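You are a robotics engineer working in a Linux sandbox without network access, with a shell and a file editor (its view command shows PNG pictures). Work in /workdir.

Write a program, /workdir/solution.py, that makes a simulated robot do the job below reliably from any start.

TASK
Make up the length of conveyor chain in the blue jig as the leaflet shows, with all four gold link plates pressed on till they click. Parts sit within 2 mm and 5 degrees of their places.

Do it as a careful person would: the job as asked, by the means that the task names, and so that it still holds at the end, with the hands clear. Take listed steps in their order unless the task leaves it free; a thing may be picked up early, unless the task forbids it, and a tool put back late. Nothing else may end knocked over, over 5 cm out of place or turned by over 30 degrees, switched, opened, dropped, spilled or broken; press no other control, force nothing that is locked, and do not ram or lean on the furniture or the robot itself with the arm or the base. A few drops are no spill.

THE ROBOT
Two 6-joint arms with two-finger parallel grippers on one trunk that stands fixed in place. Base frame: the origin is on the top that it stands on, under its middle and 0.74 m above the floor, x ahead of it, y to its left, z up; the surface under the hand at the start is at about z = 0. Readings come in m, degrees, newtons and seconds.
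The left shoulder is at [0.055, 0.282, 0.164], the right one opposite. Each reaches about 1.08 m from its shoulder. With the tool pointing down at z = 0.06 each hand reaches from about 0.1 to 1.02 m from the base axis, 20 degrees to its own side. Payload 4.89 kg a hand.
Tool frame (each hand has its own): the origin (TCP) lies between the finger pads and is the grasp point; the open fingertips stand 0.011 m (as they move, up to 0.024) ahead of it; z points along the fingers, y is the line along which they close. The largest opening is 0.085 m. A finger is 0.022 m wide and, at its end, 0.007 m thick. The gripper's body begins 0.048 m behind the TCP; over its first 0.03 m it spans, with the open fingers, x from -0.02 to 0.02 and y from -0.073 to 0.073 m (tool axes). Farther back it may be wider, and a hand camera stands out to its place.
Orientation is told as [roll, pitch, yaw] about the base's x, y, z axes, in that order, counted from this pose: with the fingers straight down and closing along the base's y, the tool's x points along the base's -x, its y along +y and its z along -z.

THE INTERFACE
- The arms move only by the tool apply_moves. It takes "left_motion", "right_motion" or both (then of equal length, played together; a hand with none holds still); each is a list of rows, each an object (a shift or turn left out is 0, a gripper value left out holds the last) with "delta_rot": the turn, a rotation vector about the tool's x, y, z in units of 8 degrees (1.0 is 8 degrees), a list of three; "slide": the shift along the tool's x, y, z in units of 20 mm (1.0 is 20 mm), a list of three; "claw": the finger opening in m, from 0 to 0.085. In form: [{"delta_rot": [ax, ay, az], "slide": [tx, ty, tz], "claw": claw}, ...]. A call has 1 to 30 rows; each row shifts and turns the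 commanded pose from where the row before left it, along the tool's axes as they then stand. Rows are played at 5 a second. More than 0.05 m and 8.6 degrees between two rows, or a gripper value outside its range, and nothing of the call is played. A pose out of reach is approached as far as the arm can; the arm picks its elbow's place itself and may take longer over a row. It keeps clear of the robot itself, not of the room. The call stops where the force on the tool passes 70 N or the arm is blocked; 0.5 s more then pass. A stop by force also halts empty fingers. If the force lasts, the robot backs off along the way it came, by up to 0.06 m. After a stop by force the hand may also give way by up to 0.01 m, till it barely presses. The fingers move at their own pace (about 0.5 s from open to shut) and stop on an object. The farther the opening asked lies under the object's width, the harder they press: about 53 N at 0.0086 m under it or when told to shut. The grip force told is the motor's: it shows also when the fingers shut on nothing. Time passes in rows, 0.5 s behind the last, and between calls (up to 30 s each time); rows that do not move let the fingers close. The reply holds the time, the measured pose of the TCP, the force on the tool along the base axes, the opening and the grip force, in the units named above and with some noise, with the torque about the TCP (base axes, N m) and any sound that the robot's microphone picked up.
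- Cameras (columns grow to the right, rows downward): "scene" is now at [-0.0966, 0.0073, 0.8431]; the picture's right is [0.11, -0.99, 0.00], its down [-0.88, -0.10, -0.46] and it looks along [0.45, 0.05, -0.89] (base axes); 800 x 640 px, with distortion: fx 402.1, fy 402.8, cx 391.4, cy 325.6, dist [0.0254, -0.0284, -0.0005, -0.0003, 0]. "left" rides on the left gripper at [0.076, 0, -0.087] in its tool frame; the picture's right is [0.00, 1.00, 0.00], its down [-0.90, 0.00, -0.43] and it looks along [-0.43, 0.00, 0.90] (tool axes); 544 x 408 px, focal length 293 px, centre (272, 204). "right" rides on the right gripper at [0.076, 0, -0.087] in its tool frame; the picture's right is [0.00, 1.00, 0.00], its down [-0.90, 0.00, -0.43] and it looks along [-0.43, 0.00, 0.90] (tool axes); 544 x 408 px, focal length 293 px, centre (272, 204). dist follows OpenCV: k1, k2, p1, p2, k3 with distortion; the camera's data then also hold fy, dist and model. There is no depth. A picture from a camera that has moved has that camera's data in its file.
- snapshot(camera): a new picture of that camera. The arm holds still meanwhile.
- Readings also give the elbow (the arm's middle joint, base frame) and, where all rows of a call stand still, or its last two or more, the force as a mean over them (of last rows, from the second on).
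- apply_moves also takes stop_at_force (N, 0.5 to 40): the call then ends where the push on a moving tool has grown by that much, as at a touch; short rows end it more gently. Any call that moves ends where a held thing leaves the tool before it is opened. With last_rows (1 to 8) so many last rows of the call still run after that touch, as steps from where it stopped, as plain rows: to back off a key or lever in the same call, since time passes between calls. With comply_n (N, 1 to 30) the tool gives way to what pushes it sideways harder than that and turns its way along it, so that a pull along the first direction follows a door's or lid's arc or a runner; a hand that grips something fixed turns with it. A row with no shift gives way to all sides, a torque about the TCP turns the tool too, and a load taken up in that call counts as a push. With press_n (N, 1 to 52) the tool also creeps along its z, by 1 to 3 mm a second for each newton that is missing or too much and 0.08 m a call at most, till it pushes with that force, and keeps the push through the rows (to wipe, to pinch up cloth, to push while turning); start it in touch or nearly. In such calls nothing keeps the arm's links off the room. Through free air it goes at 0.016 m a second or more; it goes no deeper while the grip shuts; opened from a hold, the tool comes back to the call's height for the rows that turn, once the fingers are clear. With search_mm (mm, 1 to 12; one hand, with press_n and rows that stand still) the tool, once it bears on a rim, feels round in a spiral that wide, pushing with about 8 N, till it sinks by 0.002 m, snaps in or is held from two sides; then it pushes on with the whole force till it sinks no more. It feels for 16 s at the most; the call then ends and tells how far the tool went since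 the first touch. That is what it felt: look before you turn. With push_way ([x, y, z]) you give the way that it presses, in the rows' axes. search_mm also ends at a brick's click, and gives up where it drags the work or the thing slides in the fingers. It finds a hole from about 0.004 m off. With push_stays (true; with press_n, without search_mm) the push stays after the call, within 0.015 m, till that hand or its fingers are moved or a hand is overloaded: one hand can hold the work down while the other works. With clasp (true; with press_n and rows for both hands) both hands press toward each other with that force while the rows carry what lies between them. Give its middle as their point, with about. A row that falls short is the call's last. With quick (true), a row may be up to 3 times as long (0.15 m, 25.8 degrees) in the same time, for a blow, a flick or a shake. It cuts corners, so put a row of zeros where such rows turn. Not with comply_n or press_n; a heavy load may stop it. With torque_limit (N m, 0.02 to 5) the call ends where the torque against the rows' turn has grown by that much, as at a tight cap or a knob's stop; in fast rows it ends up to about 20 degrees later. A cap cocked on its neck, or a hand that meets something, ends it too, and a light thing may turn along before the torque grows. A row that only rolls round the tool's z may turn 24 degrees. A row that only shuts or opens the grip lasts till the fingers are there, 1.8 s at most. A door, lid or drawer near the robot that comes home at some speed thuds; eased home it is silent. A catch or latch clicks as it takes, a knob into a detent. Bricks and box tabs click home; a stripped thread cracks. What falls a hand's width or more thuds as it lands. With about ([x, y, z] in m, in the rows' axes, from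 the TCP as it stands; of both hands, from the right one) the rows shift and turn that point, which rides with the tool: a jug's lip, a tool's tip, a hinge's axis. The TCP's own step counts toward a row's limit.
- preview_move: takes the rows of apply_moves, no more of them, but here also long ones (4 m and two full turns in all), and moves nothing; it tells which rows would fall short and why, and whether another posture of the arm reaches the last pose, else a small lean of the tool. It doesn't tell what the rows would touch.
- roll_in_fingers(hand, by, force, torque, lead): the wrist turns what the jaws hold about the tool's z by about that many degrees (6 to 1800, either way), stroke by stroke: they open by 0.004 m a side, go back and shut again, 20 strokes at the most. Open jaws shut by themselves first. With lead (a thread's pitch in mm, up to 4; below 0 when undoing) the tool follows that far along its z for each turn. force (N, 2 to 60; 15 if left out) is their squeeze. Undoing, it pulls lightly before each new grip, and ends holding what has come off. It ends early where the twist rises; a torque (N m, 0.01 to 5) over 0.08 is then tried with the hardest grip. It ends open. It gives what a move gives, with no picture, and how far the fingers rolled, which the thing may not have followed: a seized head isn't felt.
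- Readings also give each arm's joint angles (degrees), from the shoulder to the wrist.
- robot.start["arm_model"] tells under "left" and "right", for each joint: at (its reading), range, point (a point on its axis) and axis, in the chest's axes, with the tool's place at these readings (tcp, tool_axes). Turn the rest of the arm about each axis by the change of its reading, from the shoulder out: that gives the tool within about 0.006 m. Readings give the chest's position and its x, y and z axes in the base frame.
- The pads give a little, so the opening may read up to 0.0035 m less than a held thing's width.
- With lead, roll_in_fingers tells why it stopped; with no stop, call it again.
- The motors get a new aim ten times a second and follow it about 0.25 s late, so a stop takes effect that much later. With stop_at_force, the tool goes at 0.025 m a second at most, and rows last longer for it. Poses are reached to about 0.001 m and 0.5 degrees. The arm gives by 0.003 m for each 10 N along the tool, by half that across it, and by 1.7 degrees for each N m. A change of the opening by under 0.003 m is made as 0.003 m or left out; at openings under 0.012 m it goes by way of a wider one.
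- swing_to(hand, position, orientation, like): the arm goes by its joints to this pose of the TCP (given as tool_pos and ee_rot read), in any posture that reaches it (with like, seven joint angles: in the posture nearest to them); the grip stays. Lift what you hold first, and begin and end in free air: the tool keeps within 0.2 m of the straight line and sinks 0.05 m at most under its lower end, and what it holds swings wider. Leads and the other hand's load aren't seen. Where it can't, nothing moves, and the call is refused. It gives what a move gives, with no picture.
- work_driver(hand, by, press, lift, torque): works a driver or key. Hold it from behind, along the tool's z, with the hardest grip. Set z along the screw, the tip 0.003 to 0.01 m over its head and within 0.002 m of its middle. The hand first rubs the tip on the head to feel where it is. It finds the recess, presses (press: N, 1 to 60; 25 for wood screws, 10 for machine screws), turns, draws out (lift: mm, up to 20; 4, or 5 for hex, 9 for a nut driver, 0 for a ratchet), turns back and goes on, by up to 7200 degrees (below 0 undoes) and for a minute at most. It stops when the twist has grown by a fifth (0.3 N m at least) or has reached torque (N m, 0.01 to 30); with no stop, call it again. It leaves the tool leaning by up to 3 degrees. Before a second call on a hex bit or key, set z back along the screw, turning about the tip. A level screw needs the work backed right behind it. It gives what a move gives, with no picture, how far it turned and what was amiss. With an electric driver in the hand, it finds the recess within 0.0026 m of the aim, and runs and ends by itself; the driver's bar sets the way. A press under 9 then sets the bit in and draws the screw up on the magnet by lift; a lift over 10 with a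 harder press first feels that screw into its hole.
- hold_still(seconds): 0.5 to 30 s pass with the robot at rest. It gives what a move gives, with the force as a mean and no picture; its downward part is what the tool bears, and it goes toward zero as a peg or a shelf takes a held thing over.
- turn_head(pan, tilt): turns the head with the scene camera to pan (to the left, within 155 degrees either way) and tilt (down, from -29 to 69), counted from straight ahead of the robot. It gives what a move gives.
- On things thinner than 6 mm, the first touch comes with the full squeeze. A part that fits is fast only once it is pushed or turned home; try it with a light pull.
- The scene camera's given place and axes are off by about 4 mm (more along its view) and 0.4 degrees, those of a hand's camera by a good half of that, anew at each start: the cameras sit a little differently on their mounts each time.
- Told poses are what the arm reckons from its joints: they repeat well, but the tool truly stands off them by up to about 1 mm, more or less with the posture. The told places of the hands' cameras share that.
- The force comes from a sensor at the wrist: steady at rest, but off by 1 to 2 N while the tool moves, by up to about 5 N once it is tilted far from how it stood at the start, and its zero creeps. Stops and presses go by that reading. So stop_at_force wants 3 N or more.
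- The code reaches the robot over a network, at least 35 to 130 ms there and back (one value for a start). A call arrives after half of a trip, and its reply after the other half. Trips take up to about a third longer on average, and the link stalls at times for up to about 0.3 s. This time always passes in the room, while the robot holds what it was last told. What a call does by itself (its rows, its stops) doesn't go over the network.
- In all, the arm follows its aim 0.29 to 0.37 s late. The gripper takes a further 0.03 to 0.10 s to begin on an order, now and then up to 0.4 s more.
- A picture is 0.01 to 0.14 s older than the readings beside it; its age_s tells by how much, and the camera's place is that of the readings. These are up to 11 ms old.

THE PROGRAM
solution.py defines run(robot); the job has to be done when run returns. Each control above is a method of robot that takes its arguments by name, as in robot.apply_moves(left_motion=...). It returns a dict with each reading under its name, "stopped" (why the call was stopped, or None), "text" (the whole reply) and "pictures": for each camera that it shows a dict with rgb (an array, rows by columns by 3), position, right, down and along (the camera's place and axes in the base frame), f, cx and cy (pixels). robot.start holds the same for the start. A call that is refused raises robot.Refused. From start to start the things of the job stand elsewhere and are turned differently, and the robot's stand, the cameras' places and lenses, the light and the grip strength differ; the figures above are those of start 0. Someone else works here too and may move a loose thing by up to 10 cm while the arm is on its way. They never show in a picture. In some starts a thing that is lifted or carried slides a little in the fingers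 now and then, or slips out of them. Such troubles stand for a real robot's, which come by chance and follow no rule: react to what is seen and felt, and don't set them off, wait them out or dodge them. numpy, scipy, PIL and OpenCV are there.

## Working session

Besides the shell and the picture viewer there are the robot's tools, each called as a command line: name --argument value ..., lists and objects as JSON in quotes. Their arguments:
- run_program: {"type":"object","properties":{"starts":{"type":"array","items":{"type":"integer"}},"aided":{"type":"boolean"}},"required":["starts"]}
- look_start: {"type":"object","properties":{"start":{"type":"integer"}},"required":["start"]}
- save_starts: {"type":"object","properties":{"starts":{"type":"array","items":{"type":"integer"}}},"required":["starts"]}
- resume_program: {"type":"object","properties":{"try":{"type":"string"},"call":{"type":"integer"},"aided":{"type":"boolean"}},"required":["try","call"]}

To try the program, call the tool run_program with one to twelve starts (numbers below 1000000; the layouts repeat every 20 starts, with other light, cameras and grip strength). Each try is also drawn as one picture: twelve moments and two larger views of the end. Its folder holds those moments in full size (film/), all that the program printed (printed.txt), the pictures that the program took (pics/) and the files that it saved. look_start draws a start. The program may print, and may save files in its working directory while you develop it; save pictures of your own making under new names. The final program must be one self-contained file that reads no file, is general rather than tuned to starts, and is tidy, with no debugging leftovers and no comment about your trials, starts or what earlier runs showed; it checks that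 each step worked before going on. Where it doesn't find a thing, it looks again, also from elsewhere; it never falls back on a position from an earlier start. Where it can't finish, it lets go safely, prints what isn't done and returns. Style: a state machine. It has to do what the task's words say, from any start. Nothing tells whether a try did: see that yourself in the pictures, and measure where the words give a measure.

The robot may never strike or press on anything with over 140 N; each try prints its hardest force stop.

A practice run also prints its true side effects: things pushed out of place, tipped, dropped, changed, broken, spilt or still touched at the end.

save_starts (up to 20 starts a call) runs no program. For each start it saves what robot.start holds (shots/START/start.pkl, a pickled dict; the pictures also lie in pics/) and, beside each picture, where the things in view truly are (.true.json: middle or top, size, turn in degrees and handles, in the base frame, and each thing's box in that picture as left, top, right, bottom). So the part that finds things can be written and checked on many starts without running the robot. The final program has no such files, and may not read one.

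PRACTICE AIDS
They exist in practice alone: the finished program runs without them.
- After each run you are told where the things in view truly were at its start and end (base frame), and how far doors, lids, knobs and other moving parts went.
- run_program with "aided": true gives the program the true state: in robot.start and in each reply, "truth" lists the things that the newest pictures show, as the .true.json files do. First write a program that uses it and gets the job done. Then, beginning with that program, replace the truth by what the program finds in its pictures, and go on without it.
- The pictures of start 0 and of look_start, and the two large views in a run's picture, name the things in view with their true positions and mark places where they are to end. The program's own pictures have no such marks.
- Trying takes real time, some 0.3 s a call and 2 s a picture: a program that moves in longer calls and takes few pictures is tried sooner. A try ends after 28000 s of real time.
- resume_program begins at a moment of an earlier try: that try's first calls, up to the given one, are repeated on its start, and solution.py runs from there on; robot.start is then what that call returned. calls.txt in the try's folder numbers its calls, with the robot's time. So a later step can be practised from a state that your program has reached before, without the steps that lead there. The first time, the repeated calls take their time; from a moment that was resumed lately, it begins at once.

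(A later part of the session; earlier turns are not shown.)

View /workdir/runs/053_start428/pics/556_right.png

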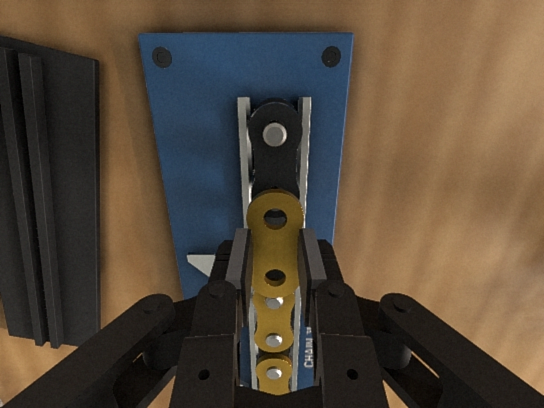

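View /workdir/runs/053_start428/film.png

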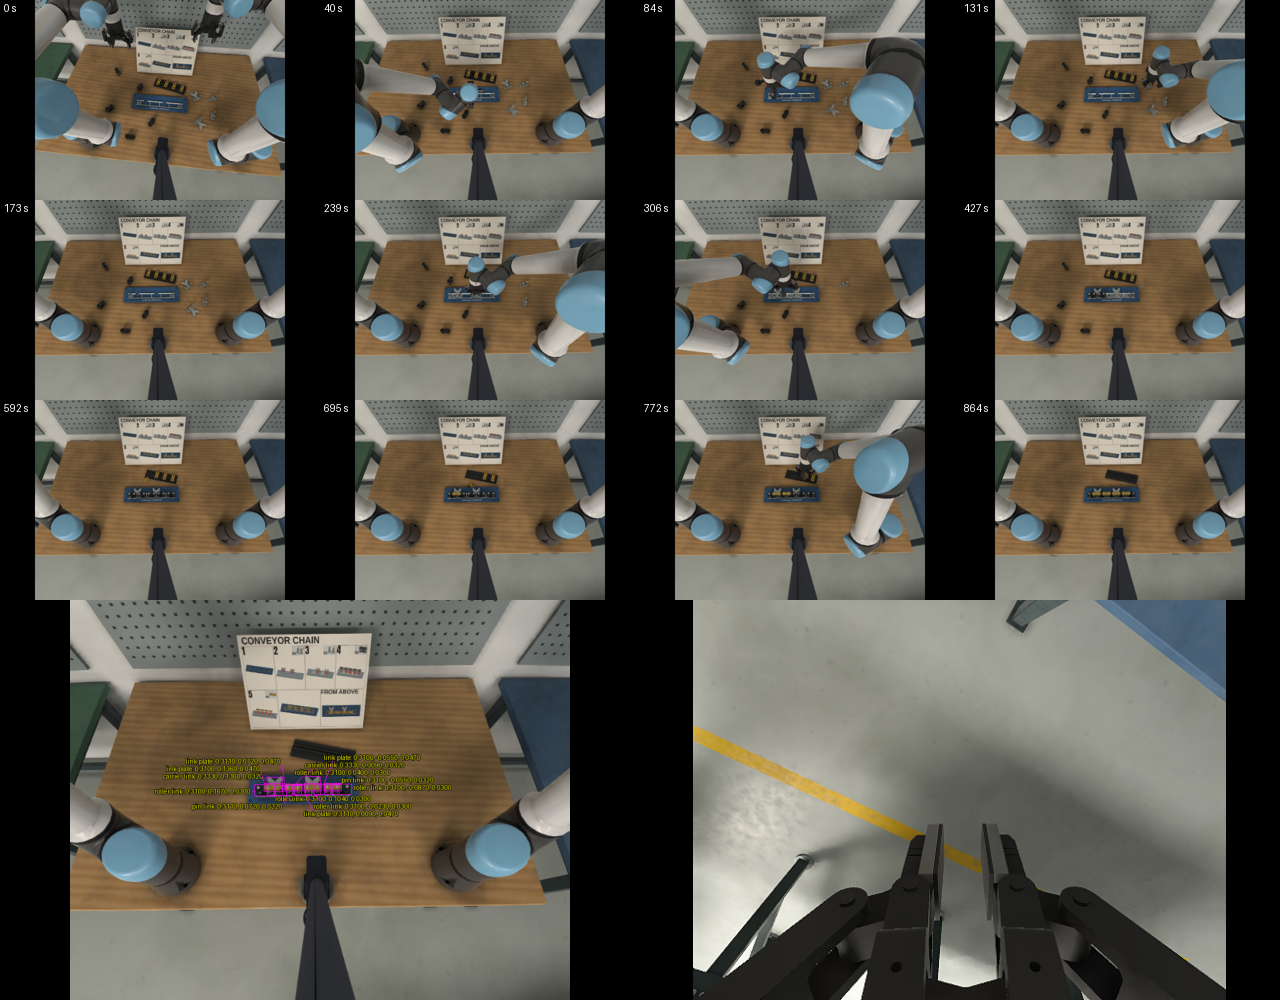

